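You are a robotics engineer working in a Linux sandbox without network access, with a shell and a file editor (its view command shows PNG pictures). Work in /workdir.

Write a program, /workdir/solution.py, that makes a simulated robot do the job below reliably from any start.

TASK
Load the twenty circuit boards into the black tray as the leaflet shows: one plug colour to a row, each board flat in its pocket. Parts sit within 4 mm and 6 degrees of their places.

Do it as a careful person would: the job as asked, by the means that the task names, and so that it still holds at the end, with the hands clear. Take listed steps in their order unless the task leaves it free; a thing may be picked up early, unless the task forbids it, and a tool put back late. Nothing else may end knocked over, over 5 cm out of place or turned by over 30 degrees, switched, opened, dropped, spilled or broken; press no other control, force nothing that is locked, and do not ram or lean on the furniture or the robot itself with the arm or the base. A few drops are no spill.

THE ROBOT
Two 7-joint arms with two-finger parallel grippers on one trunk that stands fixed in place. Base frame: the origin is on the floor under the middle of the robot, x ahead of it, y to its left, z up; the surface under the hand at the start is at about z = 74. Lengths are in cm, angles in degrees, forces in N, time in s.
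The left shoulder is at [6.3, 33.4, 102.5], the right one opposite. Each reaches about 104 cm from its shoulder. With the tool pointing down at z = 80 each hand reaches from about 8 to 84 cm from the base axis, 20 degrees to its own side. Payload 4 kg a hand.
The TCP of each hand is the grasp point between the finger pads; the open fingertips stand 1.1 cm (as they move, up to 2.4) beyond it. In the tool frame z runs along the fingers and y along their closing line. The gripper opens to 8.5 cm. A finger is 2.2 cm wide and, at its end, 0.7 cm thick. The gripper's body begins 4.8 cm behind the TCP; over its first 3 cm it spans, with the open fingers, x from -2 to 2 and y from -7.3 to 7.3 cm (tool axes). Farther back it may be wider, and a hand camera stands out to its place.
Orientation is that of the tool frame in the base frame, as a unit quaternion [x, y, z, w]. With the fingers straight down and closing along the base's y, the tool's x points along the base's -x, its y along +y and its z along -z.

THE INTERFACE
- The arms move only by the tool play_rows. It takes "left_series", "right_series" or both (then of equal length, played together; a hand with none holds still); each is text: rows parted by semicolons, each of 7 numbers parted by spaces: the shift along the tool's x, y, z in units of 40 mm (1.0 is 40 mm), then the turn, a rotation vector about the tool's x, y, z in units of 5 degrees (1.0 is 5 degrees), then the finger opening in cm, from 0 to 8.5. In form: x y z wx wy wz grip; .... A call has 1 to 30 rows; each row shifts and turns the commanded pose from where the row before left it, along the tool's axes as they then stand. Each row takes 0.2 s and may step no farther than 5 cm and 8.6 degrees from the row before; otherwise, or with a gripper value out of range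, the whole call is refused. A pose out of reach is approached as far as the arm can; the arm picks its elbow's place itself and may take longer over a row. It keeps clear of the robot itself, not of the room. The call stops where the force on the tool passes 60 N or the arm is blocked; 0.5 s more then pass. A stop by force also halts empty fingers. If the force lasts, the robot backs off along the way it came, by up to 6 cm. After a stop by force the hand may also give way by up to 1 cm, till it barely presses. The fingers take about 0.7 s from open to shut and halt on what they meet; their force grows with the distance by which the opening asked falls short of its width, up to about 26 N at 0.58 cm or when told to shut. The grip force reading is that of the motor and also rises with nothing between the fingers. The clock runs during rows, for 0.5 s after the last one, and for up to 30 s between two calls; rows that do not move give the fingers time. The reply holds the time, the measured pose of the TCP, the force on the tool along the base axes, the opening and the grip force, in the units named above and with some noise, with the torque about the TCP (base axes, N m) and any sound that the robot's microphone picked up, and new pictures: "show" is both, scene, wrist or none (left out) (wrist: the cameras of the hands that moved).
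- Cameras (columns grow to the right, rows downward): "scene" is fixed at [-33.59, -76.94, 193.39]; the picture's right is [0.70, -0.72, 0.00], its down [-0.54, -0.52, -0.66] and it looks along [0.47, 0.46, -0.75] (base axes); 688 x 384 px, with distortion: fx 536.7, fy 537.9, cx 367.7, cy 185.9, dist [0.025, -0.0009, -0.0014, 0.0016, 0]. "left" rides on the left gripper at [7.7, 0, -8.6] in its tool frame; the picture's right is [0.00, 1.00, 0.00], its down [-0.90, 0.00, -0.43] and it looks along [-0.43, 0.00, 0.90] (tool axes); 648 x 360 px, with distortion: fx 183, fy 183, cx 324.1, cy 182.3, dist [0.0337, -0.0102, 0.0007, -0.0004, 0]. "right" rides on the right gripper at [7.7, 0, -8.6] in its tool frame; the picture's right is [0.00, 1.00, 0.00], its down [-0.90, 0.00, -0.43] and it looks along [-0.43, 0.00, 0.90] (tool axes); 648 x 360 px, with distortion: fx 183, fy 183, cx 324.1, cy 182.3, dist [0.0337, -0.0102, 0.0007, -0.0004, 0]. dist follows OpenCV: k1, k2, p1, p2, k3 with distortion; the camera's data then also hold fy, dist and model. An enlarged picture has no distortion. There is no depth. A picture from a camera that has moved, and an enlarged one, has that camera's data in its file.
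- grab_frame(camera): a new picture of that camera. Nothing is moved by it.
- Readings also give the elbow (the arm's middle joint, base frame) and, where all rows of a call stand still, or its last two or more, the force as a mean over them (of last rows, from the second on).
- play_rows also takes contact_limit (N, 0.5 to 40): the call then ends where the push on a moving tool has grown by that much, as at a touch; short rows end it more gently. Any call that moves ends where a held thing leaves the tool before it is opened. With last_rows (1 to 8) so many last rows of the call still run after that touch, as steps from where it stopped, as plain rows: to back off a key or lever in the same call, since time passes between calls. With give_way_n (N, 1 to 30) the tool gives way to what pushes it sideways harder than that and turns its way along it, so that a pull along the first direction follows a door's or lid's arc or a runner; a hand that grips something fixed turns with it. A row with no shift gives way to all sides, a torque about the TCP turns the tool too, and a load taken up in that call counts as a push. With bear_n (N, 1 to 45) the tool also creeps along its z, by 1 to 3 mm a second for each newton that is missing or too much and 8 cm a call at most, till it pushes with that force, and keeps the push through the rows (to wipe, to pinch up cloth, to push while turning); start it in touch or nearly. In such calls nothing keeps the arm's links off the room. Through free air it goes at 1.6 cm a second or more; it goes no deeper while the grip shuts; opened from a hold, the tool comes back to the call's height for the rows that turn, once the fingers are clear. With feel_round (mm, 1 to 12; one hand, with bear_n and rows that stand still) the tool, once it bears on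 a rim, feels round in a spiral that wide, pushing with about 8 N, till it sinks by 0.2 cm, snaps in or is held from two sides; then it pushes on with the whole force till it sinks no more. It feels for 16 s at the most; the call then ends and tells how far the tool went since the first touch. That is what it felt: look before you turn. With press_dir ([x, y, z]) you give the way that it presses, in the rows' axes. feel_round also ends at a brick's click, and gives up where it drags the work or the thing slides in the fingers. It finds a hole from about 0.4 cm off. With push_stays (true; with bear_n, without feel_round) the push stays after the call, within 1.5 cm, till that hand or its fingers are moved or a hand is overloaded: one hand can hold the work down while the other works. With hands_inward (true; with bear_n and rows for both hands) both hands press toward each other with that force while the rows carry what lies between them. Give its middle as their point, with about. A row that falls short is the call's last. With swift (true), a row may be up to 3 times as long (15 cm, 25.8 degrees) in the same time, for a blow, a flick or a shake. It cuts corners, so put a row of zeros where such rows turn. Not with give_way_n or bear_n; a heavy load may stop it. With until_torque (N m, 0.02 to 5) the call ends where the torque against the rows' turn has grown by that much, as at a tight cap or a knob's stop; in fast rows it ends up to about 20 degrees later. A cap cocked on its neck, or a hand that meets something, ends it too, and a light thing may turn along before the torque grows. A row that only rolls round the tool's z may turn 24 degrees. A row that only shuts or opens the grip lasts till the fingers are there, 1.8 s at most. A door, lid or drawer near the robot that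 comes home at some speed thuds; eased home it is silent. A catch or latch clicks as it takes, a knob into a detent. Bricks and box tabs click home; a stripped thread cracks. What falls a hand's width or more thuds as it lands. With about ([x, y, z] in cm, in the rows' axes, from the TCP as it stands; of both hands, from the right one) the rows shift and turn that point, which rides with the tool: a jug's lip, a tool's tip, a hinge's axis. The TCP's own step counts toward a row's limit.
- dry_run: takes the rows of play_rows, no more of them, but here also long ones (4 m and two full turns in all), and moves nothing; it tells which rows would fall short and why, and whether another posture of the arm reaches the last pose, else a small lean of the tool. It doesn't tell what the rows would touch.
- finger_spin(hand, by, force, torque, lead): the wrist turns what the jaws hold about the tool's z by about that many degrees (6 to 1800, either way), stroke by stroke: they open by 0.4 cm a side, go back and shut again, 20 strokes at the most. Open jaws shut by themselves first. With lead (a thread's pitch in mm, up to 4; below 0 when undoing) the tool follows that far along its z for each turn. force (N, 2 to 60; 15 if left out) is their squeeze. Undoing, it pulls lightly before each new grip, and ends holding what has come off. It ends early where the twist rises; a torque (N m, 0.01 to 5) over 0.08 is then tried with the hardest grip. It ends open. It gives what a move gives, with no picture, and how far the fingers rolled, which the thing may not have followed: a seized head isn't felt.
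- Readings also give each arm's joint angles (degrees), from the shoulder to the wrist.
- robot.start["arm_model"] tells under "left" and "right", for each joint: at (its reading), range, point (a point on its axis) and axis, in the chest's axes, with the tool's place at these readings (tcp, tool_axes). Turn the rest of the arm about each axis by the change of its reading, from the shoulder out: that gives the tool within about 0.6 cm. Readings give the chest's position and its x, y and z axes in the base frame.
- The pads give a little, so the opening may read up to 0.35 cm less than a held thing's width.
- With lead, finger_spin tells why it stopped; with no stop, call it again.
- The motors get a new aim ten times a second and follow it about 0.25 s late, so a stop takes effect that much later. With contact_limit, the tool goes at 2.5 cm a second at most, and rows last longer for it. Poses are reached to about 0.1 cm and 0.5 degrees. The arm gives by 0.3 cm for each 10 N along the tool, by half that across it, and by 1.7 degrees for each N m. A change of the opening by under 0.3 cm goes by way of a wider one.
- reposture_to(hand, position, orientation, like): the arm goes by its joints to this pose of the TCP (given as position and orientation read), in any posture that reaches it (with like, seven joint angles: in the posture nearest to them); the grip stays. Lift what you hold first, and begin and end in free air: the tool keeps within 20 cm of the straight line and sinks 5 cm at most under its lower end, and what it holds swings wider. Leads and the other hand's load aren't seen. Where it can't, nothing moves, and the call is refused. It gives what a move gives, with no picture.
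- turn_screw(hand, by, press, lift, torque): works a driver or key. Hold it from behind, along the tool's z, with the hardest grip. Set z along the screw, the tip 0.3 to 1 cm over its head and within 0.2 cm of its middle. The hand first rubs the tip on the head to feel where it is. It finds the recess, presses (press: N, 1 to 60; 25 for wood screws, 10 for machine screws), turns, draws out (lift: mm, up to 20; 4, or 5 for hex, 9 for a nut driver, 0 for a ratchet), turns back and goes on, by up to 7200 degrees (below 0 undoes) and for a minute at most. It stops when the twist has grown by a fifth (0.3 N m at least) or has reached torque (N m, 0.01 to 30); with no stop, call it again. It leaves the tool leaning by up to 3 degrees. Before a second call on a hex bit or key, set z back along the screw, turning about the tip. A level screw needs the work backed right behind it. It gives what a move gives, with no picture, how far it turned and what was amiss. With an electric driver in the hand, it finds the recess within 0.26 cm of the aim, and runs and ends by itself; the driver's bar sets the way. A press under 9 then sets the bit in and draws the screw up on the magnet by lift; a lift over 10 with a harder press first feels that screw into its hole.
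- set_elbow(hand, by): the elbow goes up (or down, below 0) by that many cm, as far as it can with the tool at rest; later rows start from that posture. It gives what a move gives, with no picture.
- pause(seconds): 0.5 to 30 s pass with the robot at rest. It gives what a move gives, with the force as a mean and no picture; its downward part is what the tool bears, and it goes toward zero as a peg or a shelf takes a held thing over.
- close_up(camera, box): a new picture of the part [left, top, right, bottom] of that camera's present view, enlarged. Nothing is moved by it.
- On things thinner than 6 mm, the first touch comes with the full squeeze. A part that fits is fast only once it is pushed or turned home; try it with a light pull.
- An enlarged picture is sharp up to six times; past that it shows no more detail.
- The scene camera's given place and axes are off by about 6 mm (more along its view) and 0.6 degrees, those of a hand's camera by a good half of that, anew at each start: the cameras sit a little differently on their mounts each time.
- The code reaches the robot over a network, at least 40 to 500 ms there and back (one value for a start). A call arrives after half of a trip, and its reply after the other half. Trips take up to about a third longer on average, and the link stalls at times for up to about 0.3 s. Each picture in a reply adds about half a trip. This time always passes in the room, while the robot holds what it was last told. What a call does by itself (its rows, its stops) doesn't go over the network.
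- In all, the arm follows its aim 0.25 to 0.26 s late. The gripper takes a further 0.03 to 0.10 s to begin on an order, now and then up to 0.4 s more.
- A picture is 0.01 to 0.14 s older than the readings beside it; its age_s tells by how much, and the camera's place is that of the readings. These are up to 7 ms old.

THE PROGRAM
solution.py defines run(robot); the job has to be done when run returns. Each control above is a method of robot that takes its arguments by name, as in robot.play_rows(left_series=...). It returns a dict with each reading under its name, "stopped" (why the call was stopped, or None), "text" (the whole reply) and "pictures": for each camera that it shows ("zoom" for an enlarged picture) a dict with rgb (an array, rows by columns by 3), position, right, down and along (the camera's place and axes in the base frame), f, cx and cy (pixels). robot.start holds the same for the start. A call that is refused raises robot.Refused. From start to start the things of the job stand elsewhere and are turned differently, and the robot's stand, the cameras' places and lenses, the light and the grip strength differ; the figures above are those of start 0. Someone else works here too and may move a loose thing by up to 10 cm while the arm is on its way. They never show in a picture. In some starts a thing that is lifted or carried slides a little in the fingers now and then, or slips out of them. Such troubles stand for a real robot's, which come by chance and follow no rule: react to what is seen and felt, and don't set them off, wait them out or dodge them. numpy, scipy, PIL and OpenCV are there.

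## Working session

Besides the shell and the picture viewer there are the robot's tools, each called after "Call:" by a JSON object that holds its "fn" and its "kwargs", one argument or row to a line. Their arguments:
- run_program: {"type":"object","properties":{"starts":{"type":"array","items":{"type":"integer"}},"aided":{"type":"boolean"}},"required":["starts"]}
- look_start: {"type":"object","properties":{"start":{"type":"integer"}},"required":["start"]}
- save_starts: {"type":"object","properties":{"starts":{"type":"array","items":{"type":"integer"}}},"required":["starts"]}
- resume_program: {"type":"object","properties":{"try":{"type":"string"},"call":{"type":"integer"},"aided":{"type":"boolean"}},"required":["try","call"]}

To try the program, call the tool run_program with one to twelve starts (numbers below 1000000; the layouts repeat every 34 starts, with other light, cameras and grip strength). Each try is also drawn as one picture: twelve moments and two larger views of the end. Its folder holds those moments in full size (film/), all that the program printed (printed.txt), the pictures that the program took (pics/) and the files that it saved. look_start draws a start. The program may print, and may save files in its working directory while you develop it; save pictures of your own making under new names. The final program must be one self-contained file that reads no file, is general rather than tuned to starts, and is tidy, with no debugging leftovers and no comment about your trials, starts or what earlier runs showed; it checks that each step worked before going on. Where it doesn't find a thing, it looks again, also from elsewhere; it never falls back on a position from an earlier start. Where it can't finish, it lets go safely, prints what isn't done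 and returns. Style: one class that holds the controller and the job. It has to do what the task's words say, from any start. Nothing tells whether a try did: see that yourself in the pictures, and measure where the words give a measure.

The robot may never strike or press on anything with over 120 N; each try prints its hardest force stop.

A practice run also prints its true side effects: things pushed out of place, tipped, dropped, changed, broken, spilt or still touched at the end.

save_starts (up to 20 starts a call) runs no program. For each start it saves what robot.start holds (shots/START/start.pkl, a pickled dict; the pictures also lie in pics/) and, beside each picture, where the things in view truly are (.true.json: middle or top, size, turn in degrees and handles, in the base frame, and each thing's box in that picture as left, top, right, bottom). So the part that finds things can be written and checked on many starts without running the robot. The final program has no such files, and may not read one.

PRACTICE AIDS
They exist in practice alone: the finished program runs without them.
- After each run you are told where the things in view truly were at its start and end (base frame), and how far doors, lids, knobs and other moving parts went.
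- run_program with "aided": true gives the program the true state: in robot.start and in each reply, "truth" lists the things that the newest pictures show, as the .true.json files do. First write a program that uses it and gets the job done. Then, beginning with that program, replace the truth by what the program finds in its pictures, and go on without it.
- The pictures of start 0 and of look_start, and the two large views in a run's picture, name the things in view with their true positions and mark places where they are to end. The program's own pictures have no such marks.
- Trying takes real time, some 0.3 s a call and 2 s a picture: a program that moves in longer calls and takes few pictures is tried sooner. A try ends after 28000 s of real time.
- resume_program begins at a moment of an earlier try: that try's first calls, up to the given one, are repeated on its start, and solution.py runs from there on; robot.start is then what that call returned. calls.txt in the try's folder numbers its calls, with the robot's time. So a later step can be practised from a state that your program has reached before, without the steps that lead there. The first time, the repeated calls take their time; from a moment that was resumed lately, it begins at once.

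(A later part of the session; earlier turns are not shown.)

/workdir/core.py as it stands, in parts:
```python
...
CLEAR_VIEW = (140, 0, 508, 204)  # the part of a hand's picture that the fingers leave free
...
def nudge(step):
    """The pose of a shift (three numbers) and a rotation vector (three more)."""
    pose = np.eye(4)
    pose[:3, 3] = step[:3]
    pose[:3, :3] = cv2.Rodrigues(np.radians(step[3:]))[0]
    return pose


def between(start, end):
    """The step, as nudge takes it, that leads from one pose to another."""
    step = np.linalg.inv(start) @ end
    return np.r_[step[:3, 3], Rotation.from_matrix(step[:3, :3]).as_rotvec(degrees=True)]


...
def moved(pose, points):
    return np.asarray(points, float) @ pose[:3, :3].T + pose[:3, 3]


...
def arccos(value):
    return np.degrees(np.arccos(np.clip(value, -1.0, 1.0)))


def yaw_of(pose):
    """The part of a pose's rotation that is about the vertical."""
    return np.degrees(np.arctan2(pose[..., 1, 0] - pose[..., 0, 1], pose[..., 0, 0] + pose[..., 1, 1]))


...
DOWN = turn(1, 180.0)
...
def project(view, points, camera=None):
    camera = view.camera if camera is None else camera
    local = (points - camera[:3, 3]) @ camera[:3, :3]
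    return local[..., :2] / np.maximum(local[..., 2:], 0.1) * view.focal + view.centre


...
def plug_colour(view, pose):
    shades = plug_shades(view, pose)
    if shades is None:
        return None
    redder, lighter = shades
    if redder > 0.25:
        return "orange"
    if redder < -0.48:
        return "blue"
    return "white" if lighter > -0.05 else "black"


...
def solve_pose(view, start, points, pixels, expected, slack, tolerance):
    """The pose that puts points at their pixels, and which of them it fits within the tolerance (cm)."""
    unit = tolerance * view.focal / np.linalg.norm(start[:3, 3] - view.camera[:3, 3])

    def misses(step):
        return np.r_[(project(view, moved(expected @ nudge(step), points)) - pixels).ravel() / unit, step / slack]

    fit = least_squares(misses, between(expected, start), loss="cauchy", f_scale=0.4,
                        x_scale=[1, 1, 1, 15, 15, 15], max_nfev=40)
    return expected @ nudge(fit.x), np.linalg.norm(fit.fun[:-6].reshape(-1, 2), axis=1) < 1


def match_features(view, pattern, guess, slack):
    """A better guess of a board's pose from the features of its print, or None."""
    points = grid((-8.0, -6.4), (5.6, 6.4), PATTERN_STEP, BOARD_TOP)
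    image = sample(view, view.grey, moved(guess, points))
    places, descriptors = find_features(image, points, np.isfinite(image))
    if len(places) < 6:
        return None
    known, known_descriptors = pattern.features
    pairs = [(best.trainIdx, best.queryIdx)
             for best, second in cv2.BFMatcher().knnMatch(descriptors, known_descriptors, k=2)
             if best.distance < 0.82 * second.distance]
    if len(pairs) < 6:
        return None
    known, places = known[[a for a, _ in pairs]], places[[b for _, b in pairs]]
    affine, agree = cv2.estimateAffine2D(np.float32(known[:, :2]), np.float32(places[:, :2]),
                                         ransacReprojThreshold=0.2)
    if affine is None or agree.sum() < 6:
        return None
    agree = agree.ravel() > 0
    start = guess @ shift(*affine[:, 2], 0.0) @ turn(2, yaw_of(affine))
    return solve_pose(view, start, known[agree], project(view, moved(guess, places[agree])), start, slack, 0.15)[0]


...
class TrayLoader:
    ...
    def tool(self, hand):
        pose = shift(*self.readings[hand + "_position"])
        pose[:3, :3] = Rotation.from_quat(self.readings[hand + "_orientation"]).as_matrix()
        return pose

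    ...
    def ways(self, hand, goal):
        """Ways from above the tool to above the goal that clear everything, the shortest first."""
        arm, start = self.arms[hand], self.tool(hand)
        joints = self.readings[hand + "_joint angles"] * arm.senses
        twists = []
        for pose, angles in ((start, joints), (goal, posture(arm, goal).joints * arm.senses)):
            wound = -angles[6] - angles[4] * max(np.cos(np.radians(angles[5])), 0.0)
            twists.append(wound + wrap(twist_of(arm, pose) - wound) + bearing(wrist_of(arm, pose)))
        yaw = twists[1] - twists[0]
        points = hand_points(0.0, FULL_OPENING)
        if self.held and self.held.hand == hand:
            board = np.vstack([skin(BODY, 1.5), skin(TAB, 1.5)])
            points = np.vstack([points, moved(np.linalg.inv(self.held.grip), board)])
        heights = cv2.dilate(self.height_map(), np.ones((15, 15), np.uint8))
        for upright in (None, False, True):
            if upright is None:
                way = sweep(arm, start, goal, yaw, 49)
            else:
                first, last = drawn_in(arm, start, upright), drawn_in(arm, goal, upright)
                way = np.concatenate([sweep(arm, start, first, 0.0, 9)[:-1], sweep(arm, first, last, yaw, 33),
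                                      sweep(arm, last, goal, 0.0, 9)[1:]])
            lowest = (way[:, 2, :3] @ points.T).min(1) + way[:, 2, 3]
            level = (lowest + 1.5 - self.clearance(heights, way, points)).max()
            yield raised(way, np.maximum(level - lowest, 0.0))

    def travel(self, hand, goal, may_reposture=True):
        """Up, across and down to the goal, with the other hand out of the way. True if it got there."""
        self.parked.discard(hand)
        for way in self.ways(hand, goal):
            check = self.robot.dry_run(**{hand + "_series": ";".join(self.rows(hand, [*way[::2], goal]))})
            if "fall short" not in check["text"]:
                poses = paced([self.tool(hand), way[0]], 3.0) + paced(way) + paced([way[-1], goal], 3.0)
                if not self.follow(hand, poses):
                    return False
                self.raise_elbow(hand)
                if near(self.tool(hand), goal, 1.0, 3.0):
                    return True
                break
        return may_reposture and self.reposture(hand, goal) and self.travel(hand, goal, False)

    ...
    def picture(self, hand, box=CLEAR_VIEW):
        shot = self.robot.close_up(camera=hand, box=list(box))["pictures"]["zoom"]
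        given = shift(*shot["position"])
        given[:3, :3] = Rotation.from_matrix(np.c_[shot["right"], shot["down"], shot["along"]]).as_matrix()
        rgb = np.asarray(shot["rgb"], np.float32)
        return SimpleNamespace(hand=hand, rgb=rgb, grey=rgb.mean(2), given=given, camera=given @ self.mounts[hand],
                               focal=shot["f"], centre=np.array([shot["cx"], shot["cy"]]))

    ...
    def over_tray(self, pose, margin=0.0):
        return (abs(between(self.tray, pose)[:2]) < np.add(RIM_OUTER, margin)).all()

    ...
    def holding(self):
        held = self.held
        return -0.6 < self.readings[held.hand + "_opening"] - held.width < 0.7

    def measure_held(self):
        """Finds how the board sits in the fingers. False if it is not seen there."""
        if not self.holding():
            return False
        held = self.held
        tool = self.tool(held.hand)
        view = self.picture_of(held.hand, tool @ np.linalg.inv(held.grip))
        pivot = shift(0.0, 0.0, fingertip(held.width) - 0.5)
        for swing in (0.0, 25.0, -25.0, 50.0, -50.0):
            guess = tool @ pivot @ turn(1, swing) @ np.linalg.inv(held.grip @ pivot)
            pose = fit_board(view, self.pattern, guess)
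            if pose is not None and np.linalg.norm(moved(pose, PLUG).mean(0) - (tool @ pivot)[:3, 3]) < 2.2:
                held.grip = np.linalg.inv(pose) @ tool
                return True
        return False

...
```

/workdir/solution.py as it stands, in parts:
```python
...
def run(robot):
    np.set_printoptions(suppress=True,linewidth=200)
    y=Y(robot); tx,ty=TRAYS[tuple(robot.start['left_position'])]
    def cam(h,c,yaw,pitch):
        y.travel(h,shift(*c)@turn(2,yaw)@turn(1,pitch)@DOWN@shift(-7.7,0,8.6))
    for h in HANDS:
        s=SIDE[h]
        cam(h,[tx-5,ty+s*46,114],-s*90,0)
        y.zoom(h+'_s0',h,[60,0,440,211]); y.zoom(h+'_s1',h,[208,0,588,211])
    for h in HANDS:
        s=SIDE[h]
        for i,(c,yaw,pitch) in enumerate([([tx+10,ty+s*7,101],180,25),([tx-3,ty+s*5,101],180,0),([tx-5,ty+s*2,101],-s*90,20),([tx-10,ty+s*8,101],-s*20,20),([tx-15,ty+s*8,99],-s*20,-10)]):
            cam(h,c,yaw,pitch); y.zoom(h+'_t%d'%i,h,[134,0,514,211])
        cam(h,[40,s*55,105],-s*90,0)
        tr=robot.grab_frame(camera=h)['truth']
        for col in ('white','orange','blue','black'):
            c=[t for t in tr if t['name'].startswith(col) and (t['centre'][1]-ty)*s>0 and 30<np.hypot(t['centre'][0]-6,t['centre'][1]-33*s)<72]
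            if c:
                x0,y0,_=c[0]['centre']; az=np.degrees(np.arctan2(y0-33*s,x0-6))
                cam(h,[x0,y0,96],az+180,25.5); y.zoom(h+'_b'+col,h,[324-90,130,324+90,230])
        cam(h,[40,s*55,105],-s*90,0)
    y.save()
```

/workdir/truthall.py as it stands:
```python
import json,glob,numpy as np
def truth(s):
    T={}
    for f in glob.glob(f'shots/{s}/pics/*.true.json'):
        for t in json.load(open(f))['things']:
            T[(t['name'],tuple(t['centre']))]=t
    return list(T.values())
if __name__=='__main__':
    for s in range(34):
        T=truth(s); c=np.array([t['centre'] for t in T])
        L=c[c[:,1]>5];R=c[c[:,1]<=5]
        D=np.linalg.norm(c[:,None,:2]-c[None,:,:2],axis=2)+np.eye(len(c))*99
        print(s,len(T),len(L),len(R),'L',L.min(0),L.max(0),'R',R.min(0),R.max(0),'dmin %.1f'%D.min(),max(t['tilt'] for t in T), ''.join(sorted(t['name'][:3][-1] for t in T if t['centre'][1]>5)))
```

View /workdir/start0/pics/000_scene.png

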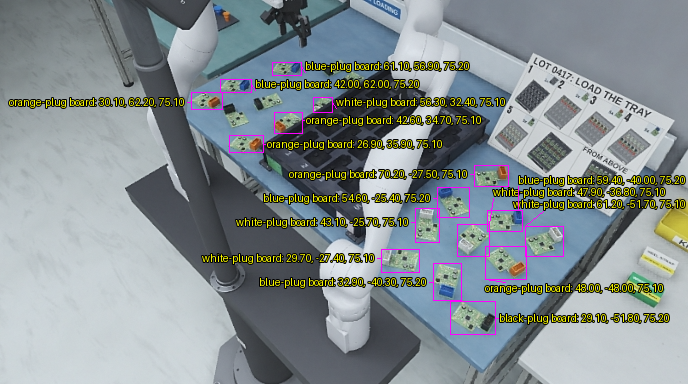

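```bash
cd /workdir && cp solution.py collect7.py && python3 - <<'E'
s=open('core.py').read()
old=s[s.index('    def misses(step):\n        return np.r_[(project(view, moved(expected'):s.index('def match_features')]
new='''    offset = between(expected, start)

    def misses(change):
        step = offset + change
        return np.r_[(project(view, moved(expected @ nudge(step), points)) - pixels).ravel() / unit, step / slack]

    fit = least_squares(misses, np.zeros(6), loss="cauchy", f_scale=0.4, x_scale=[1, 1, 1, 15, 15, 15], max_nfev=40)
    return expected @ nudge(offset + fit.x), np.linalg.norm(fit.fun[:-6].reshape(-1, 2), axis=1) < 1


'''
s=s.replace(old,new).replace("view.camera[:3, 3])\n\n    offset","view.camera[:3, 3])\n    offset")
s=s.replace("redder < -0.48","redder < -0.33").replace('lighter > -0.05','lighter > -0.1')
open('core.py','w').write(s)
E
export OMP_NUM_THREADS=1; sed -i '1a import numpy as np; np.set_printoptions(precision=2,suppress=True,linewidth=200)' t4.py; python3 t4.py
```

```text
4 0.6410635709762573 [65.09   0.033 78.522  0.     0.     0.112] 0.85 0.4982025623321533 0.6150834560394287
easel None
0.86 black | 0.75 orange ora 0.0 2 | 0.75 blue blu 0.1 0 | 0.66 black | 0.64 orange ora 0.2 2 | 0.58 blue blu 0.2 -1 | 0.54 black | 0.47 orange ora 0.3 4 | 0.37 white ora 2.0 -178 | 0.35 orange | 0.35 orange blu 2.0 162 | 0.35 white | 0.34 white ora 2.0 158 0.7s
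easel [ 23.515 -43.997  -4.522   0.      0.     -2.112]
0.85 orange ora 0.2 -3 | 0.83 white whi 0.2 1 | 0.81 blue blu 0.1 4 | 0.79 blue blu 0.2 3 | 0.77 white whi 0.2 -1 | 0.67 blue blu 0.0 -2 | 0.55 white whi 0.2 6 | 0.36 white | 0.34 white blu 1.5 148 | 0.33 None whi 1.0 74 | 0.33 white whi 1.7 145 | 0.32 black | 0.31 white blu 2.3 135 0.7s
pattern (55, 441)
right_bwhite (array([-0.046,  0.059, -0.007, -0.177,  0.12 ,  0.022]), 54, array([-0.054,  0.175], dtype=float32)) 0.20
right_bblue (array([ 0.063, -0.002, -0.003, -0.034,  0.327,  0.354]), 54, array([-0.667, -0.398], dtype=float32)) 0.20
right_bblack (array([ 0.018,  0.088, -0.012, -0.459,  0.387,  0.118]), 54, array([-0.073, -0.302], dtype=float32)) 0.20
8 0.5492702722549438 [55.12  15.049 78.541  0.     0.     0.021] 0.75 0.4893825054168701 0.661776065826416
easel None
0.86 black | 0.83 white whi 0.0 3 | 0.74 orange ora 0.1 1 | 0.67 black | 0.67 orange ora 0.2 2 | 0.59 black | 0.34 blue ora 2.4 133 | 0.33 blue ora 4.7 14 | 0.33 None ora 1.3 -36 | 0.33 white | 0.33 None blu 0.9 74 | 0.31 white 0.7s
easel [ 26.383 -43.961  -4.541   0.      0.      1.979]
0.83 blue blu 0.2 1 | 0.79 orange ora 0.3 1 | 0.73 blue blu 0.2 -1 | 0.68 white whi 0.3 -1 | 0.63 blue blu 0.1 -2 | 0.56 white whi 0.2 -0 | 0.51 None whi 0.5 19 | 0.45 white whi 0.2 -6 | 0.42 orange whi 2.1 150 | 0.38 orange whi 2.5 161 | 0.33 None ora 0.7 75 | 0.33 black | 0.32 black | 0.30 orange ora 3.1 97 0.7s
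pattern (55, 571)
left_bblue (array([ 0.001, -0.008,  0.007,  0.521,  0.459,  0.02 ]), 55, array([-0.759, -0.385], dtype=float32)) 0.22
right_bwhite (array([-0.007, -0.006,  0.033, -0.198,  0.212,  0.273]), 54, array([-0.051,  0.18 ], dtype=float32)) 0.22
right_borange (array([ 0.007,  0.056, -0.007,  0.133,  0.282, -0.223]), 55, array([ 0.934, -0.409], dtype=float32)) 0.22
right_bblue (array([-0.006,  0.074,  0.017, -0.133,  0.27 , -0.188]), 54, array([-0.726, -0.458], dtype=float32)) 0.21
12 0.6280730962753296 [55.064 -0.018 78.534  0.     0.    -0.012] 0.75 0.5495133399963379 0.687687873840332
easel None
0.82 blue blu 0.0 -0 | 0.80 white whi 0.0 -0 | 0.67 orange ora 0.1 3 | 0.64 orange ora 0.0 -1 | 0.62 black | 0.60 black | 0.39 white | 0.33 white | 0.32 white ora 2.7 -141 | 0.32 white ora 3.9 147 | 0.32 white whi 1.9 180 0.7s
easel [ 26.407 -43.921  -4.534   0.      0.      3.012]
0.81 orange ora 0.2 -3 | 0.81 orange ora 0.1 1 | 0.76 blue blu 0.2 2 | 0.74 white whi 0.1 1 | 0.65 white whi 0.1 1 | 0.58 white whi 0.1 1 | 0.52 blue blu 2.3 146 | 0.37 white whi 2.1 127 | 0.36 orange whi 3.4 -167 | 0.34 None blu 2.6 81 | 0.33 white | 0.33 None whi 0.8 71 | 0.32 black blu 2.7 128 | 0.32 black | 0.31 orange blu 3.1 104 0.7s
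pattern (55, 498)
right_borange (array([-0.068,  0.073,  0.024,  0.353,  0.113, -0.084]), 54, array([ 0.818, -0.381], dtype=float32)) 0.20
right_bblue (array([-0.054, -0.024,  0.01 ,  0.268,  0.195,  0.129]), 55, array([-0.801, -0.487], dtype=float32)) 0.20
right_bblack (array([-0.006,  0.14 ,  0.024,  0.324,  0.117,  0.173]), 54, array([-0.084, -0.655], dtype=float32)) 0.20
17 0.6639530658721924 [55.077 -9.964 78.489  0.     0.     0.137] 0.85 0.47711801528930664 0.6356065273284912
easel None
0.79 blue blu 0.2 -1 | 0.76 white whi 0.1 -0 | 0.73 black | 0.63 black | 0.62 black | 0.60 orange ora 0.0 0 | 0.52 None ora 0.2 -2 | 0.38 white ora 1.9 150 | 0.35 None blu 1.0 66 | 0.34 orange | 0.32 orange | 0.32 white | 0.31 orange ora 3.9 -150 | 0.31 white blu 2.3 137 | 0.31 blue 0.7s
easel [ 24.295 -44.058  -4.489   0.      0.     -0.137]
0.83 white whi 0.2 1 | 0.80 orange ora 0.2 2 | 0.80 blue blu 0.1 1 | 0.77 blue blu 0.1 4 | 0.66 None ora 0.1 -2 | 0.61 white whi 0.1 -2 | 0.61 white whi 0.1 5 | 0.59 white whi 0.2 -5 | 0.54 None bla 0.1 -1 | 0.39 white whi 2.0 139 | 0.37 white whi 2.0 148 | 0.34 orange blu 1.9 139 | 0.33 orange blu 2.7 84 | 0.33 orange whi 3.5 -163 | 0.33 white blu 2.4 130 | 0.31 black 0.8s
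pattern (55, 362)
left_borange (array([ 0.098, -0.026, -0.018,  0.391,  0.51 ,  0.17 ]), 55, array([ 0.595, -0.035], dtype=float32)) 0.20
right_bwhite (array([-0.06 ,  0.   ,  0.006,  0.045,  0.047,  0.455]), 54, array([-0.051,  0.062], dtype=float32)) 0.20
right_borange (array([ 0.035,  0.032, -0.045,  0.039,  0.213,  0.119]), 54, array([ 0.6 , -0.17], dtype=float32)) 0.20
right_bblue (array([-0.068,  0.068,  0.036,  0.25 ,  0.044,  0.197]), 54, array([-0.613, -0.263], dtype=float32)) 0.20
right_bblack (array([ 0.037,  0.012, -0.001, -0.369,  0.091,  0.632]), 54, array([-0.079, -0.282], dtype=float32)) 0.20
```

```bash
cd /workdir && cat > dev.py <<'E'


# ======================================================================= development wrapper
import pickle, time, traceback, functools
np.set_printoptions(precision=2, suppress=True, linewidth=200)
LIMIT = __LIMIT__

def show(v):
    if isinstance(v, np.ndarray) and v.shape == (4, 4):
        if v[2, 2] < -0.2:
            return "T(%.2f %.2f %.2f y%.1f t%.1f)" % (*v[:3, 3], yaw_of(v @ DOWN), arccos(-v[2, 2]))
        return "P(%.2f %.2f %.2f y%.1f t%.1f)" % (*v[:3, 3], yaw_of(v), arccos(v[2, 2]))
    if isinstance(v, np.ndarray):
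        return str(v) if v.size < 9 else "arr%s" % (v.shape,)
    if isinstance(v, SimpleNamespace):
        if hasattr(v, "rgb"):
            return "view%d" % v.n
        if hasattr(v, "colour"):
            return "<%s %s pk=%s>" % (v.colour, show(v.pose), v.pocket)
        if hasattr(v, "target"):
            return "leg<c%.1f %s %s g%d(side%d lean%d var%d) -> %s pk=%s>" % (v.cost, show(v.board), v.hand, v.grip, v.grip % 92 // 23, (v.grip % 23 - 11) * 5, v.grip // 92, show(v.target), v.pocket)
        return "ns"
    if isinstance(v, (list, tuple)):
        return "[" + ",".join(map(show, v)) + "]" if len(v) < 5 else "list%d" % len(v)
    if isinstance(v, (float, np.floating)):
        return "%.2f" % v
    return str(v)

LOG = open("log.txt", "w")
DEPTH = [0]
def log(*a):
    LOG.write("  " * DEPTH[0] + " ".join(map(str, a)) + "\n"); LOG.flush()

class Spy:
    def __init__(s, robot):
        s.r = robot; s.start = robot.start; s.Refused = robot.Refused; s.n = 0; s.t = 0.0; s.fmax = 0
    def __getattr__(s, name):
        def call(**kw):
            s.n += 1
            try:
                rep = getattr(s.r, name)(**kw)
            except s.Refused as e:
                log("#%d %s REFUSED %s" % (s.n, name, e)); raise
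            if name == "dry_run":
                if "fall short" in rep["text"]: log("#%d dry_run" % s.n, rep["text"][:260].replace("\n", " "))
            elif name not in ("close_up", "grab_frame"):
                h = kw.get("hand") or ("left" if "left_series" in kw else "right")
                s.t = rep["time_s"]
                rows = kw.get(h + "_series", "")
                log("#%d t%.1f %s %s rows%d" % (s.n, s.t, name, h, rows.count(";") + 1), np.array(rep[h + "_position"]), "F", np.array(rep[h + "_force"]), "o", rep[h + "_opening"], "g", rep[h + "_grasp_force"],
                    "q", np.round(rep[h + "_joint angles"]).astype(int), "STOP " + str(rep["stopped"]) if rep["stopped"] else "",
                    *["EXTRA %s=%s" % (k, v) for k, v in rep.items() if k not in s.start and k not in ("truth",)])
                for line in rep["text"].split("\n"):
                    if line.split(":")[0] not in rep and line.strip(): log("   TEXT", line[:300])
            return rep
        return call

def traced(f):
    @functools.wraps(f)
    def g(self, *a, **k):
        log(f.__name__, *map(show, a), *["%s=%s" % (x, show(y)) for x, y in k.items()])
        DEPTH[0] += 1
        try:
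            r = f(self, *a, **k)
        finally:
            DEPTH[0] -= 1
        extra = show(a[1]) if f.__name__ == "measure" else ""
        if f.__name__ == "measure" and r and a[1].colour and self.over_tray(a[1].pose):
            d = min((between(s, a[1].pose) for s in self.seats), key=lambda d: np.hypot(*d[:2])); extra += " seat " + str(d)
        if f.__name__ == "measure_held" and r:
            extra = show(self.tool(self.held.hand) @ np.linalg.inv(self.held.grip)) + " dgrip " + str(between(np.linalg.inv(self.g0), np.linalg.inv(self.held.grip)))
        log("=" + f.__name__, show(r), extra)
        return r
    return g

class Done(Exception): pass

_match = match_patches
def match_patches(view, pattern, guess, slack):
    r = _match(view, pattern, guess, slack); log("patches view%d" % view.n, r[1]); return r
_shades = plug_shades
def plug_shades(view, pose):
    r = _shades(view, pose)
    if r is not None: SHADES.append((view.n, pose, r))
    return r
SHADES = []

class Dev(TrayLoader):
    views = []; count = 0
    def picture(self, hand, box=CLEAR_VIEW):
        v = super().picture(hand, box); v.n = len(self.views)
        self.views.append(dict(hand=hand, jpg=cv2.imencode(".jpg", np.uint8(v.rgb[..., ::-1]), [1, 95])[1], given=v.given, camera=v.camera, focal=v.focal, centre=v.centre, tool=self.tool(hand), call=self.robot.n))
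        return v
    def measure_held(self, *a, **k):
        self.g0 = self.held.grip
        return super().measure_held(*a, **k)
    def pick(self, leg):
        self.count += 1
        if self.count > LIMIT: raise Done()
        return super().pick(leg)
    def learn_boards(self):
        for b in self.boards: log("board", show(b), "%.2f" % b.score)
        log("tray", show(self.tray), [between(np.eye(4), m) for m in self.mounts.values()], show(self.easels))
        return super().learn_boards()

for _n in "travel reposture park find_tray survey learn_boards measure search_around plan measure_held pick lower deliver release load_row check_tray settle feel_to nudge_in recount hold shove".split():
    if hasattr(Dev, _n): setattr(Dev, _n, traced(getattr(Dev, _n)))

def run(robot):
    spy = Spy(robot); job = Dev(spy); t0 = time.time(); c0 = time.process_time()
    try:
        job.run()
    except Done:
        print("limit")
    except Exception:
        print(traceback.format_exc()[-900:]); log(traceback.format_exc())
    for b in job.boards: log("end", show(b), "" if b.pocket is None else between(job.seats[b.pocket], b.pose))
    pickle.dump(dict(views=job.views, tray=job.tray, mounts=job.mounts, pattern=job.pattern, boards=job.boards, easels=job.easels, shades=SHADES), open("dev.pkl", "wb"))
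    print("picks", job.count, "calls", spy.n, "pics", len(job.views), "sim %.0f real %.0f cpu %.0f" % (spy.t, time.time() - t0, time.process_time() - c0))
E
cat > build.py <<'E'
import sys
lim=sys.argv[1] if len(sys.argv)>1 else '200'
s=open('core.py').read()
open('solution.py','w').write(s if lim=='final' else s+open('dev.py').read().replace('__LIMIT__',lim))
E
python3 build.py 4 && python3 -m pyflakes solution.py 2>&1 | head
```

```text
python3.13: No module named pyflakes
```

Call:
{"fn": "run_program", "kwargs": {
  "starts": [0]
}}

```text
start 0: the program ran to its end; ended at 263 s after 161 calls; force stops 0; side effects: none; picture: runs/008_start0/film.png
truly, at the start (base frame, cm): white-plug board middle [61.2, -51.7, 75.1], turned -118.0 degrees; white-plug board middle [43.1, -25.7, 75.1], turned -58.0 degrees; white-plug board middle [29.7, -27.4, 75.1], turned 30.0 degrees; white-plug board middle [56.3, 32.4, 75.1], turned 106.0 degrees; white-plug board middle [47.9, -36.8, 75.1], turned 88.0 degrees; orange-plug board middle [70.2, -27.5, 75.1], turned -132.0 degrees; orange-plug board middle [26.9, 35.9, 75.1], turned -163.0 degrees; orange-plug board middle [42.6, 34.7, 75.1], turned 91.0 degrees; orange-plug board middle [30.1, 62.2, 75.1], turned -176.0 degrees; orange-plug board middle [48.0, -48.0, 75.1], turned 166.0 degrees; blue-plug board middle [42.0, 62.0, 75.2], turned -158.0 degrees; blue-plug board middle [54.6, -25.4, 75.2], turned -25.0 degrees; blue-plug board middle [61.1, 56.9, 75.2], turned -156.0 degrees; blue-plug board middle [59.4, -40.0, 75.2], turned -138.0 degrees; blue-plug board middle [32.9, -40.3, 75.2], turned 115.0 degrees; black-plug board middle [29.1, -51.8, 75.2], turned -171.0 degrees
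truly, at the end (base frame, cm): white-plug board middle [61.2, -51.7, 75.1], turned -118.0 degrees; white-plug board middle [71.9, 5.0, 78.2], turned -90.0 degrees; white-plug board middle [72.0, 12.3, 78.2], turned -90.0 degrees; white-plug board middle [72.1, 19.6, 78.2], turned -90.0 degrees; white-plug board middle [47.9, -36.8, 75.1], turned 88.0 degrees; orange-plug board middle [70.2, -27.5, 75.1], turned -132.0 degrees; orange-plug board middle [26.9, 35.9, 75.1], turned -163.0 degrees; orange-plug board middle [42.6, 34.7, 75.1], turned 91.0 degrees; orange-plug board middle [30.1, 62.2, 75.1], turned -176.0 degrees; orange-plug board middle [48.0, -48.0, 75.1], turned 166.0 degrees; blue-plug board middle [42.0, 62.0, 75.2], turned -158.0 degrees; blue-plug board middle [54.6, -25.4, 75.2], turned -25.0 degrees; blue-plug board middle [61.1, 56.9, 75.2], turned -156.0 degrees; blue-plug board middle [59.4, -40.0, 75.2], turned -138.0 degrees; blue-plug board middle [32.9, -40.3, 75.2], turned 115.0 degrees; black-plug board middle [29.1, -51.8, 75.2], turned -171.0 degrees
limit
picks 5 calls 161 pics 43 sim 263 real 178 cpu 13
```

```bash
cd /workdir && cut -c1-230 runs/008_start0/log.txt | awk '/^learn_boards/{p=1} p' | head -230
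```

```text
learn_boards
  board <black P(44.81 47.70 73.92 y162.0 t0.0) pk=None> 0.82
  board <orange P(42.54 34.81 73.92 y180.0 t0.0) pk=None> 0.77
  board <white P(56.41 32.51 73.92 y-162.0 t0.0) pk=None> 0.74
  board <black P(32.83 49.13 73.92 y72.0 t0.0) pk=None> 0.64
  board <orange P(26.83 36.09 73.92 y-72.0 t0.0) pk=None> 0.64
  board <black P(74.15 45.18 73.92 y174.0 t0.0) pk=None> 0.79
  board <black P(72.95 35.84 73.92 y-174.0 t0.0) pk=None> 0.75
  board <blue P(61.19 56.95 73.92 y-66.0 t0.0) pk=None> 0.73
  board <blue P(41.99 62.15 73.92 y-66.0 t0.0) pk=None> 0.74
  board <orange P(30.10 62.22 73.92 y-84.0 t0.0) pk=None> 0.57
  board <blue P(54.79 -25.33 73.92 y66.0 t0.0) pk=None> 0.82
  board <white P(43.32 -25.79 73.92 y30.0 t0.0) pk=None> 0.74
  board <white P(48.14 -36.79 73.92 y180.0 t0.0) pk=None> 0.70
  board <white P(29.74 -27.41 73.92 y120.0 t0.0) pk=None> 0.53
  board <orange P(70.33 -27.46 73.92 y-42.0 t0.0) pk=None> 0.78
  board <blue P(59.41 -39.98 73.92 y-48.0 t0.0) pk=None> 0.62
  board <white P(61.32 -51.79 73.92 y-30.0 t0.0) pk=None> 0.73
  board <blue P(32.95 -40.39 73.92 y-150.0 t0.0) pk=None> 0.67
  board <orange P(48.20 -47.96 73.92 y-102.0 t0.0) pk=None> 0.78
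  board <black P(29.27 -51.96 73.92 y-78.0 t0.0) pk=None> 0.57
  tray P(55.14 5.01 78.42 y0.1 t0.0) [array([ 0.08, -0.05, -0.16, -0.16, -0.18, -0.05]), array([ 0.21, -0.19, -0.4 ,  0.02,  0.1 , -0.18])] [P(81.54 -38.97 73.92 y1.0 t0.0)]
  park left
  =park None 
  travel right T(51.36 -29.88 83.51 y-125.1 t6.5)
    #91 t149.9 play_rows right rows27 [ 51.28 -29.72  83.29] F [-0.2 -0.3 -0.1] o 8.5 g 0.1 q [-22  38 -32 105  22  40  34]  EXTRA right joints allow a turn about the tool's z of=[290.0, -180.0]
  =travel True 
=learn_boards True 
load_row white
  plan <white P(29.74 -27.41 73.92 y120.0 t0.0) pk=None>
  =plan leg<c0.5 <white P(29.74 -27.41 73.92 y120.0 t0.0) pk=None> left g9(side0 lean-10 var0) -> P(71.92 19.75 76.92 y0.1 t0.0) pk=0> 
  pick leg<c0.5 <white P(29.74 -27.41 73.92 y120.0 t0.0) pk=None> left g9(side0 lean-10 var0) -> P(71.92 19.75 76.92 y0.1 t0.0) pk=0>
    park right
      travel right T(38.16 -60.01 99.92 y140.0 t0.0)
        #94 t154.8 play_rows right rows16 [ 38.16 -59.97 100.04] F [-0.4  0.1  0.6] o 8.5 g 0.0 q [-47  18  -9  94   3  68  -3]  EXTRA right joints allow a turn about the tool's z of=[240.0, -240.0]
      =travel True 
    =park None 
    travel left T(27.33 -25.15 81.53 y120.0 t10.0)
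      #96 t161.9 play_rows left rows30 [ 27.55 -25.11  81.59] F [-0.3  0.8 -0.6] o 8.52 g 0.0 q [ 62  64 -21  45  17  82 -17]  EXTRA left joints allow a turn about the tool's z of=[210.0, -180.0]
    =travel True 
    measure left <white P(29.74 -27.41 73.92 y120.0 t0.0) pk=None>
      patches view27 0
      patches view27 42
      patches view27 42
    =measure True <white P(26.13 -22.48 73.92 y117.7 t0.0) pk=None>
  =pick False 
  plan <white P(56.41 32.51 73.92 y-162.0 t0.0) pk=None>
  =plan leg<c1.0 <white P(56.41 32.51 73.92 y-162.0 t0.0) pk=None> left g34(side1 lean0 var0) -> P(71.92 19.75 76.92 y0.1 t0.0) pk=0> 
  pick leg<c1.0 <white P(56.41 32.51 73.92 y-162.0 t0.0) pk=None> left g34(side1 lean0 var0) -> P(71.92 19.75 76.92 y0.1 t0.0) pk=0>
    park right
    =park None 
    travel left T(53.47 30.56 81.49 y-72.0 t0.0)
      #99 t167.0 play_rows left rows16 [50.17 -1.92 85.5 ] F [-0.5 -0.8 -0.9] o 8.52 g 0.2 q [ 32  46  -7  74   0  63 -62]  EXTRA left joints allow a turn about the tool's z of=[270.0, -150.0]
      #100 t171.1 play_rows left rows16 [53.55 30.48 81.49] F [-0.5  0.  -0.5] o 8.52 g 0.0 q [ 13  39  16  99 -14  45 -98]  EXTRA left joints allow a turn about the tool's z of=[340.0, -120.0]
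    =travel True 
    measure left <white P(56.41 32.51 73.92 y-162.0 t0.0) pk=None>
      patches view28 51
      patches view28 51
    =measure True <white P(56.35 32.42 73.88 y-163.8 t0.0) pk=None>
    settle left T(53.35 30.56 79.24 y-73.8 t0.0) [[0.00,0.00,2.00]] 0.15
      #102 t173.3 play_rows left rows4 [53.38 30.58 79.34] F [-0.6 -0.1 -0.5] o 3.18 g 0.0 q [ 12  41  15 100 -15  41 -96]  EXTRA left joints allow a turn about the tool's z of=[340.0, -120.0]
    =settle True 
    feel_to left T(53.35 30.56 77.44 y-73.8 t0.0)
      #103 t175.2 play_rows left rows6 [53.3  30.57 77.35] F [-0.5  0.5 -0.1] o 3.18 g 0.0 q [ 12  43  14 101 -16  38 -95]  EXTRA left joints allow a turn about the tool's z of=[340.0, -120.0]
    =feel_to True 
    #104 t176.8 play_rows left rows2 [53.31 30.57 77.38] F [ 0.7 -0.7 -0.1] o 1.79 g 25.8 q [ 12  43  14 101 -16  38 -95]  EXTRA left_mean force=[0.08, 0.05, 0.17] EXTRA right_mean force=[0.07, 0.05, -0.07] EXTRA left joints allow
    #105 t178.6 play_rows left rows5 [53.28 30.47 80.51] F [ 0.1 -0.7 -0.2] o 1.79 g 25.4 q [ 13  40  15 100 -14  42 -96]  EXTRA left joints allow a turn about the tool's z of=[340.0, -120.0]
    measure_held
      patches view29 47
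    =measure_held True P(56.39 32.39 77.00 y-163.4 t0.2) dgrip [-0.09 -0.05 -0.01 -0.1   0.12  0.41]
  =pick True 
  deliver leg<c1.0 <white P(56.35 32.42 73.88 y-163.8 t0.0) pk=None> left g34(side1 lean0 var0) -> P(71.92 19.75 76.92 y0.1 t0.0) pk=0>
    park right
    =park None 
    travel left T(75.44 20.71 84.94 y89.7 t0.1)
      #108 t183.9 play_rows left rows18 [64.93 26.21 86.17] F [-0.3 -0.3 -0.2] o 1.79 g 25.1 q [  2  48  -9  68   8  65 -16]  EXTRA left joints allow a turn about the tool's z of=[220.0, -190.0]
      #109 t188.1 play_rows left rows17 [75.5  20.9  84.92] F [ 0.7  0.5 -1.6] o 1.79 g 25.9 q [  6  71 -24  23  23  88  75]  EXTRA left joints allow a turn about the tool's z of=[100.0, -260.0]
    =travel True 
    measure_held
      patches view30 50
    =measure_held True P(72.05 20.06 81.43 y0.3 t0.1) dgrip [ 0.09  0.14  0.01  0.12 -0.12 -0.08]
    lower leg<c1.0 <white P(56.35 32.42 73.88 y-163.8 t0.0) pk=None> left g34(side1 lean0 var0) -> P(71.92 19.75 76.92 y0.1 t0.0) pk=0>
      #111 t190.2 play_rows left rows4 [75.48 20.47 83.03] F [-0.8  0.2 -0.4] o 1.79 g 26.1 q [  6  71 -24  25  23  86  75]  EXTRA left joints allow a turn about the tool's z of=[100.0, -260.0]
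      settle left T(75.36 20.58 82.32 y89.8 t0.2) arr(16, 3) 0.09
        #112 t191.1 play_rows left rows1 [75.3  20.68 82.29] F [-0.1  0.3 -0.2] o 1.79 g 26.2 q [  5  70 -24  29  23  83  74]  EXTRA left joints allow a turn about the tool's z of=[100.0, -260.0]
        #113 t192.1 play_rows left rows1 [75.29 20.49 82.42] F [-0.1  1.1 -0.8] o 1.79 g 25.8 q [  6  71 -24  27  23  84  74]  EXTRA left joints allow a turn about the tool's z of=[100.0, -260.0]
        #114 t193.1 play_rows left rows1 [75.39 20.61 82.31] F [ 1.  -0.9 -0.8] o 1.79 g 25.7 q [  6  71 -24  26  23  85  74]  EXTRA left joints allow a turn about the tool's z of=[100.0, -260.0]
      =settle True 
      feel_to left T(75.36 20.58 80.99 y89.8 t0.2)
        #115 t195.0 play_rows left rows5 [75.38 20.53 80.97] F [-0.6 -0.2 -0.7] o 1.79 g 25.6 q [  5  72 -24  29  23  82  74]  EXTRA left joints allow a turn about the tool's z of=[100.0, -260.0]
      =feel_to True 
      measure_held
        patches view31 50
      =measure_held True P(71.93 19.66 77.46 y0.3 t0.2) dgrip [-0.   -0.02 -0.01 -0.02 -0.1   0.09]
    =lower True 
    release
      #117 t196.8 play_rows left rows2 [75.4  20.52 81.02] F [-0.3 -0.2  0.2] o 2.39 g 0.1 q [  5  72 -24  29  23  82  74]  EXTRA left_mean force=[-0.04, 0.1, -0.11] EXTRA right_mean force=[-0.01, 0.04, -0.01] EXTRA left joints al
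      #118 t198.4 play_rows left rows4 [75.43 20.51 85.46] F [ 0.4  0.  -0.1] o 2.39 g 0.2 q [  6  70 -24  23  22  88  75]  EXTRA left joints allow a turn about the tool's z of=[100.0, -260.0]
      #119 t200.2 play_rows left rows2 [75.4  20.5  85.54] F [-0.4 -0.1 -1.2] o 8.53 g 0.1 q [  6  70 -24  23  22  88  75]  EXTRA left_mean force=[0.13, 0.19, -0.07] EXTRA right_mean force=[-0.08, 0.1, -0.03] EXTRA left joints all
      measure left <white P(71.93 19.66 77.46 y0.3 t0.2) pk=None>
        patches view32 53
        patches view32 53
      =measure True <white P(72.02 19.67 76.93 y0.2 t0.0) pk=0> seat [ 0.1  -0.08  0.   -0.    0.01  0.13]
    =release None 
  =deliver None 
  plan <white P(26.13 -22.48 73.92 y117.7 t0.0) pk=None>
  =plan leg<c0.3 <white P(26.13 -22.48 73.92 y117.7 t0.0) pk=None> left g8(side0 lean-15 var0) -> P(71.93 12.39 76.92 y0.1 t0.0) pk=1> 
  pick leg<c0.3 <white P(26.13 -22.48 73.92 y117.7 t0.0) pk=None> left g8(side0 lean-15 var0) -> P(71.93 12.39 76.92 y0.1 t0.0) pk=1>
    park right
    =park None 
    travel left T(23.88 -20.23 81.58 y117.7 t15.0)
      #122 t206.6 play_rows left rows23 [ 23.79 -19.93  81.11] F [ 0.2  0.5 -0.1] o 8.53 g 0.0 q [ 62  60 -21  58  15  80 -17]  EXTRA left joints allow a turn about the tool's z of=[210.0, -190.0]
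    =travel True 
    measure left <white P(26.13 -22.48 73.92 y117.7 t0.0) pk=None>
      patches view33 49
      patches view33 49
    =measure True <white P(26.14 -22.45 73.88 y117.7 t0.0) pk=None>
    settle left T(23.89 -20.20 79.34 y117.7 t15.0) [[0.00,0.00,2.00]] 0.15
      #124 t208.7 play_rows left rows4 [ 23.76 -20.26  79.38] F [-0.2  0.5 -0.4] o 4.91 g 0.0 q [ 62  62 -21  57  16  79 -18]  EXTRA left joints allow a turn about the tool's z of=[210.0, -190.0]
    =settle True 
    feel_to left T(23.89 -20.20 77.54 y117.7 t15.0)
      #125 t210.7 play_rows left rows6 [ 24.   -20.31  77.78] F [-1.  -0.1  0. ] o 4.91 g 0.1 q [ 62  63 -21  58  16  77 -17]  EXTRA left joints allow a turn about the tool's z of=[210.0, -190.0]
    =feel_to True 
    #126 t212.3 play_rows left rows2 [ 24.01 -20.29  77.77] F [-0.3 -0.8  0.3] o 3.52 g 25.9 q [ 62  63 -20  58  15  77 -18]  EXTRA left_mean force=[-0.13, 0.06, 0.27] EXTRA right_mean force=[0.23, 0.05, -0.03] EXTRA left joints a
    #127 t213.9 play_rows left rows4 [ 23.76 -20.21  80.48] F [ 0.6  0.2 -1. ] o 3.52 g 25.6 q [ 62  60 -21  57  15  79 -17]  EXTRA left joints allow a turn about the tool's z of=[210.0, -190.0]
    measure_held
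      patches view34 48
    =measure_held True P(25.95 -22.39 76.59 y117.0 t0.2) dgrip [-0.04 -0.07  0.01 -0.17 -0.05 -0.12]
  =pick True 
  deliver leg<c0.3 <white P(26.14 -22.45 73.88 y117.7 t0.0) pk=None> left g8(side0 lean-15 var0) -> P(71.93 12.39 76.92 y0.1 t0.0) pk=1>
    park right
    =park None 
    travel left T(74.87 13.35 85.31 y0.8 t14.9)
      #130 t221.0 play_rows left rows27 [74.99 13.2  85.12] F [ 0.  -0.2 -1. ] o 3.52 g 25.3 q [  3  62 -41  54  47  64 139]  EXTRA left joints allow a turn about the tool's z of=[40.0, -360.0]
    =travel True 
    measure_held
      patches view35 46
    =measure_held True P(71.99 12.38 81.25 y0.1 t0.1) dgrip [-0.06  0.14  0.01  0.16  0.13  0.04]
    lower leg<c0.3 <white P(26.14 -22.45 73.88 y117.7 t0.0) pk=None> left g8(side0 lean-15 var0) -> P(71.93 12.39 76.92 y0.1 t0.0) pk=1>
      #132 t223.1 play_rows left rows4 [75.   13.23 83.54] F [-0.5 -0.2  0.2] o 3.52 g 26.0 q [  3  63 -41  55  48  62 139]  EXTRA left joints allow a turn about the tool's z of=[40.0, -360.0]
      settle left T(74.92 13.21 82.70 y0.7 t15.0) arr(16, 3) 0.09
        #133 t224.1 play_rows left rows1 [74.88 13.01 82.71] F [ 0.2 -0.9  0. ] o 3.52 g 25.5 q [  3  63 -40  56  48  61 138]  EXTRA left joints allow a turn about the tool's z of=[40.0, -360.0]
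        #134 t225.1 play_rows left rows1 [74.92 13.28 82.67] F [-0.3 -1.  -0.8] o 3.52 g 25.3 q [  3  63 -40  56  48  61 138]  EXTRA left joints allow a turn about the tool's z of=[40.0, -360.0]
      =settle True 
      feel_to left T(74.92 13.21 81.09 y0.7 t15.0)
        #135 t227.1 play_rows left rows6 [74.9  13.28 81.17] F [-0.8 -0.3 -0.9] o 3.52 g 25.1 q [  3  64 -39  57  49  59 136]  EXTRA left joints allow a turn about the tool's z of=[40.0, -360.0]
      =feel_to True 
      measure_held
        patches view36 44
      =measure_held True P(71.97 12.44 77.26 y0.2 t0.7) dgrip [ 0.05 -0.04 -0.01  0.15 -0.28  0.06]
    =lower True 
    release
      #137 t229.0 play_rows left rows2 [74.91 13.28 81.19] F [ 0.1 -0.3 -0.3] o 4.1 g 0.0 q [  3  64 -39  57  49  59 136]  EXTRA left_mean force=[-0.03, 0.07, 0.02] EXTRA right_mean force=[0.32, 0.04, -0.03] EXTRA left joints allo
      #138 t230.6 play_rows left rows4 [75.11 13.12 85.67] F [-0.2 -0.1  0.6] o 4.1 g 0.1 q [  4  61 -41  54  47  64 139]  EXTRA left joints allow a turn about the tool's z of=[40.0, -360.0]
      #139 t232.2 play_rows left rows2 [75.12 13.14 85.64] F [ 0.1  0.  -0.7] o 8.5 g 0.1 q [  4  61 -41  54  47  64 139]  EXTRA left_mean force=[-0.07, -0.08, 0.03] EXTRA right_mean force=[0.04, -0.22, 0.3] EXTRA left joints allo
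      measure left <white P(71.97 12.44 77.26 y0.2 t0.7) pk=None>
        patches view37 49
        patches view37 50
      =measure True <white P(71.99 12.40 76.96 y0.1 t0.0) pk=1> seat [ 0.06  0.01  0.04  0.   -0.03  0.02]
    =release None 
  =deliver None 
  plan <white P(43.32 -25.79 73.92 y30.0 t0.0) pk=None>
  =plan leg<c0.3 <white P(43.32 -25.79 73.92 y30.0 t0.0) pk=None> left g8(side0 lean-15 var0) -> P(71.94 5.03 76.92 y0.1 t0.0) pk=2> 
  pick leg<c0.3 <white P(43.32 -25.79 73.92 y30.0 t0.0) pk=None> left g8(side0 lean-15 var0) -> P(71.94 5.03 76.92 y0.1 t0.0) pk=2>
    park right
    =park None 
    travel left T(45.48 -23.45 81.58 y30.0 t15.0)
      #142 t237.6 play_rows left rows18 [ 45.46 -23.09  81.75] F [ 0.2  0.2 -0.8] o 8.5 g 0.0 q [ 53  68 -29  40  42  80  75]  EXTRA left joints allow a turn about the tool's z of=[100.0, -270.0]
    =travel True 
    measure left <white P(43.32 -25.79 73.92 y30.0 t0.0) pk=None>
      patches view38 50
      patches view38 50
    =measure True <white P(43.10 -25.63 73.91 y32.5 t0.0) pk=None>
    settle left T(45.15 -23.19 79.37 y32.5 t15.0) [[0.00,0.00,2.00]] 0.15
      #144 t239.8 play_rows left rows4 [ 44.93 -23.34  79.33] F [-0.3  0.1  0.3] o 4.91 g 0.0 q [ 54  70 -28  40  42  79  72]  EXTRA left joints allow a turn about the tool's z of=[110.0, -260.0]
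      #145 t240.8 play_rows left rows1 [ 45.14 -23.15  79.31] F [-0.4  0.2 -0.5] o 4.91 g 0.0 q [ 54  70 -28  40  42  79  72]  EXTRA left joints allow a turn about the tool's z of=[110.0, -260.0]
    =settle True 
    feel_to left T(45.15 -23.19 77.57 y32.5 t15.0)
      #146 t242.8 play_rows left rows6 [ 45.23 -23.23  77.63] F [0.3 0.1 0.2] o 4.91 g 0.1 q [ 54  71 -29  40  44  78  71]  EXTRA left joints allow a turn about the tool's z of=[110.0, -260.0]
    =feel_to True 
    #147 t244.4 play_rows left rows2 [ 45.24 -23.23  77.65] F [-0.8  0.3 -0.3] o 3.46 g 26.4 q [ 54  71 -29  40  44  78  71]  EXTRA left_mean force=[-0.19, 0.04, 0.34] EXTRA right_mean force=[0.11, 0.15, 0.14] EXTRA left joints al
    #148 t245.9 play_rows left rows4 [ 45.23 -23.12  80.65] F [ 0.2  0.2 -0.5] o 3.46 g 26.0 q [ 53  69 -30  40  43  80  72]  EXTRA left joints allow a turn about the tool's z of=[110.0, -260.0]
    measure_held
      patches view39 47
    =measure_held True P(43.08 -25.55 76.94 y32.6 t0.6) dgrip [ 0.01 -0.01 -0.   -0.01 -0.03  0.1 ]
  =pick True 
  deliver leg<c0.3 <white P(43.10 -25.63 73.91 y32.5 t0.0) pk=None> left g8(side0 lean-15 var0) -> P(71.94 5.03 76.92 y0.1 t0.0) pk=2>
    park right
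    =park None 
    travel left T(75.02 5.91 85.16 y-0.1 t15.3)
      #151 t251.6 play_rows left rows20 [74.93  5.92 85.14] F [-0.5  0.1 -1.1] o 3.46 g 26.1 q [ 12  64 -38  45  45  67 138]  EXTRA left joints allow a turn about the tool's z of=[40.0, -340.0]
    =travel True 
    measure_held
      patches view40 47
    =measure_held True P(71.82 5.06 81.42 y0.2 t0.2) dgrip [-0.03  0.02  0.02 -0.03 -0.19  0.04]
    lower leg<c0.3 <white P(43.10 -25.63 73.91 y32.5 t0.0) pk=None> left g8(side0 lean-15 var0) -> P(71.94 5.03 76.92 y0.1 t0.0) pk=2>
      #153 t253.7 play_rows left rows4 [74.93  5.79 83.4 ] F [-0.2 -0.8 -1.2] o 3.46 g 26.0 q [ 12  66 -38  46  46  65 137]  EXTRA left joints allow a turn about the tool's z of=[40.0, -340.0]
      settle left T(75.06 5.89 82.54 y-0.1 t15.1) arr(16, 3) 0.09
        #154 t254.7 play_rows left rows1 [75.2   5.93 82.59] F [-0.2 -0.5 -1.4] o 3.46 g 25.3 q [ 12  66 -38  46  46  65 138]  EXTRA left joints allow a turn about the tool's z of=[40.0, -340.0]
        #155 t255.7 play_rows left rows1 [75.08  5.83 82.6 ] F [ 0.4 -0.3  0.4] o 3.46 g 26.0 q [ 12  66 -38  46  46  65 138]  EXTRA left joints allow a turn about the tool's z of=[40.0, -340.0]
      =settle True 
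      feel_to left T(75.06 5.89 81.09 y-0.1 t15.1)
        #156 t257.8 play_rows left rows6 [75.03  5.94 81.06] F [-0.4 -0.8 -0.4] o 3.46 g 25.7 q [ 12  67 -37  48  46  62 136]  EXTRA left joints allow a turn about the tool's z of=[40.0, -340.0]
      =feel_to True 
      measure_held
        patches view41 46
      =measure_held True P(71.91 5.04 77.33 y0.4 t0.3) dgrip [-0.01 -0.02 -0.    0.14 -0.06  0.16]
    =lower True 
    release
      #158 t259.7 play_rows left rows2 [75.03  5.93 81.09] F [-0.8  0.2 -0.3] o 4.07 g 0.0 q [ 12  67 -37  48  46  62 136]  EXTRA left_mean force=[0.02, -0.09, -0.03] EXTRA right_mean force=[-0.1, -0.37, -0.15] EXTRA left joints a
      #159 t261.3 play_rows left rows4 [75.1   5.97 85.49] F [-0.6  0.9  0.6] o 4.07 g 0.0 q [ 12  65 -40  45  47  68 138]  EXTRA left joints allow a turn about the tool's z of=[40.0, -340.0]
      #160 t262.9 play_rows left rows2 [75.11  5.98 85.46] F [-0.2 -0.1 -0.6] o 8.5 g 0.1 q [ 12  65 -40  45  47  68 138]  EXTRA left_mean force=[0.04, 0.1, 0.16] EXTRA right_mean force=[0.12, -0.09, -0.05] EXTRA left joints allow
      measure left <white P(71.91 5.04 77.33 y0.4 t0.3) pk=None>
        patches view42 43
        patches view42 44
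      =measure True <white P(71.93 5.05 76.95 y0.5 t0.0) pk=2> seat [-0.    0.02  0.03  0.01 -0.02  0.42]
    =release None 
  =deliver None 
  plan <white P(48.14 -36.79 73.92 y180.0 t0.0) pk=None>
  =plan leg<c0.3 <white P(48.14 -36.79 73.92 y180.0 t0.0) pk=None> right g9(side0 lean-10 var0) -> P(71.96 -9.69 76.92 y0.1 t0.0) pk=4> 
  pick leg<c0.3 <white P(48.14 -36.79 73.92 y180.0 t0.0) pk=None> right g9(side0 lean-10 var0) -> P(71.96 -9.69 76.92 y0.1 t0.0) pk=4>
end <black P(44.81 47.70 73.92 y162.0 t0.0) pk=None> 
end <orange P(42.54 34.81 73.92 y180.0 t0.0) pk=None> 
end <black P(32.83 49.13 73.92 y72.0 t0.0) pk=None> 
end <orange P(26.83 36.09 73.92 y-72.0 t0.0) pk=None> 
end <black P(74.15 45.18 73.92 y174.0 t0.0) pk=None> 
end <black P(72.95 35.84 73.92 y-174.0 t0.0) pk=None> 
end <blue P(61.19 56.95 73.92 y-66.0 t0.0) pk=None> 
end <blue P(41.99 62.15 73.92 y-66.0 t0.0) pk=None> 
end <orange P(30.10 62.22 73.92 y-84.0 t0.0) pk=None> 
```

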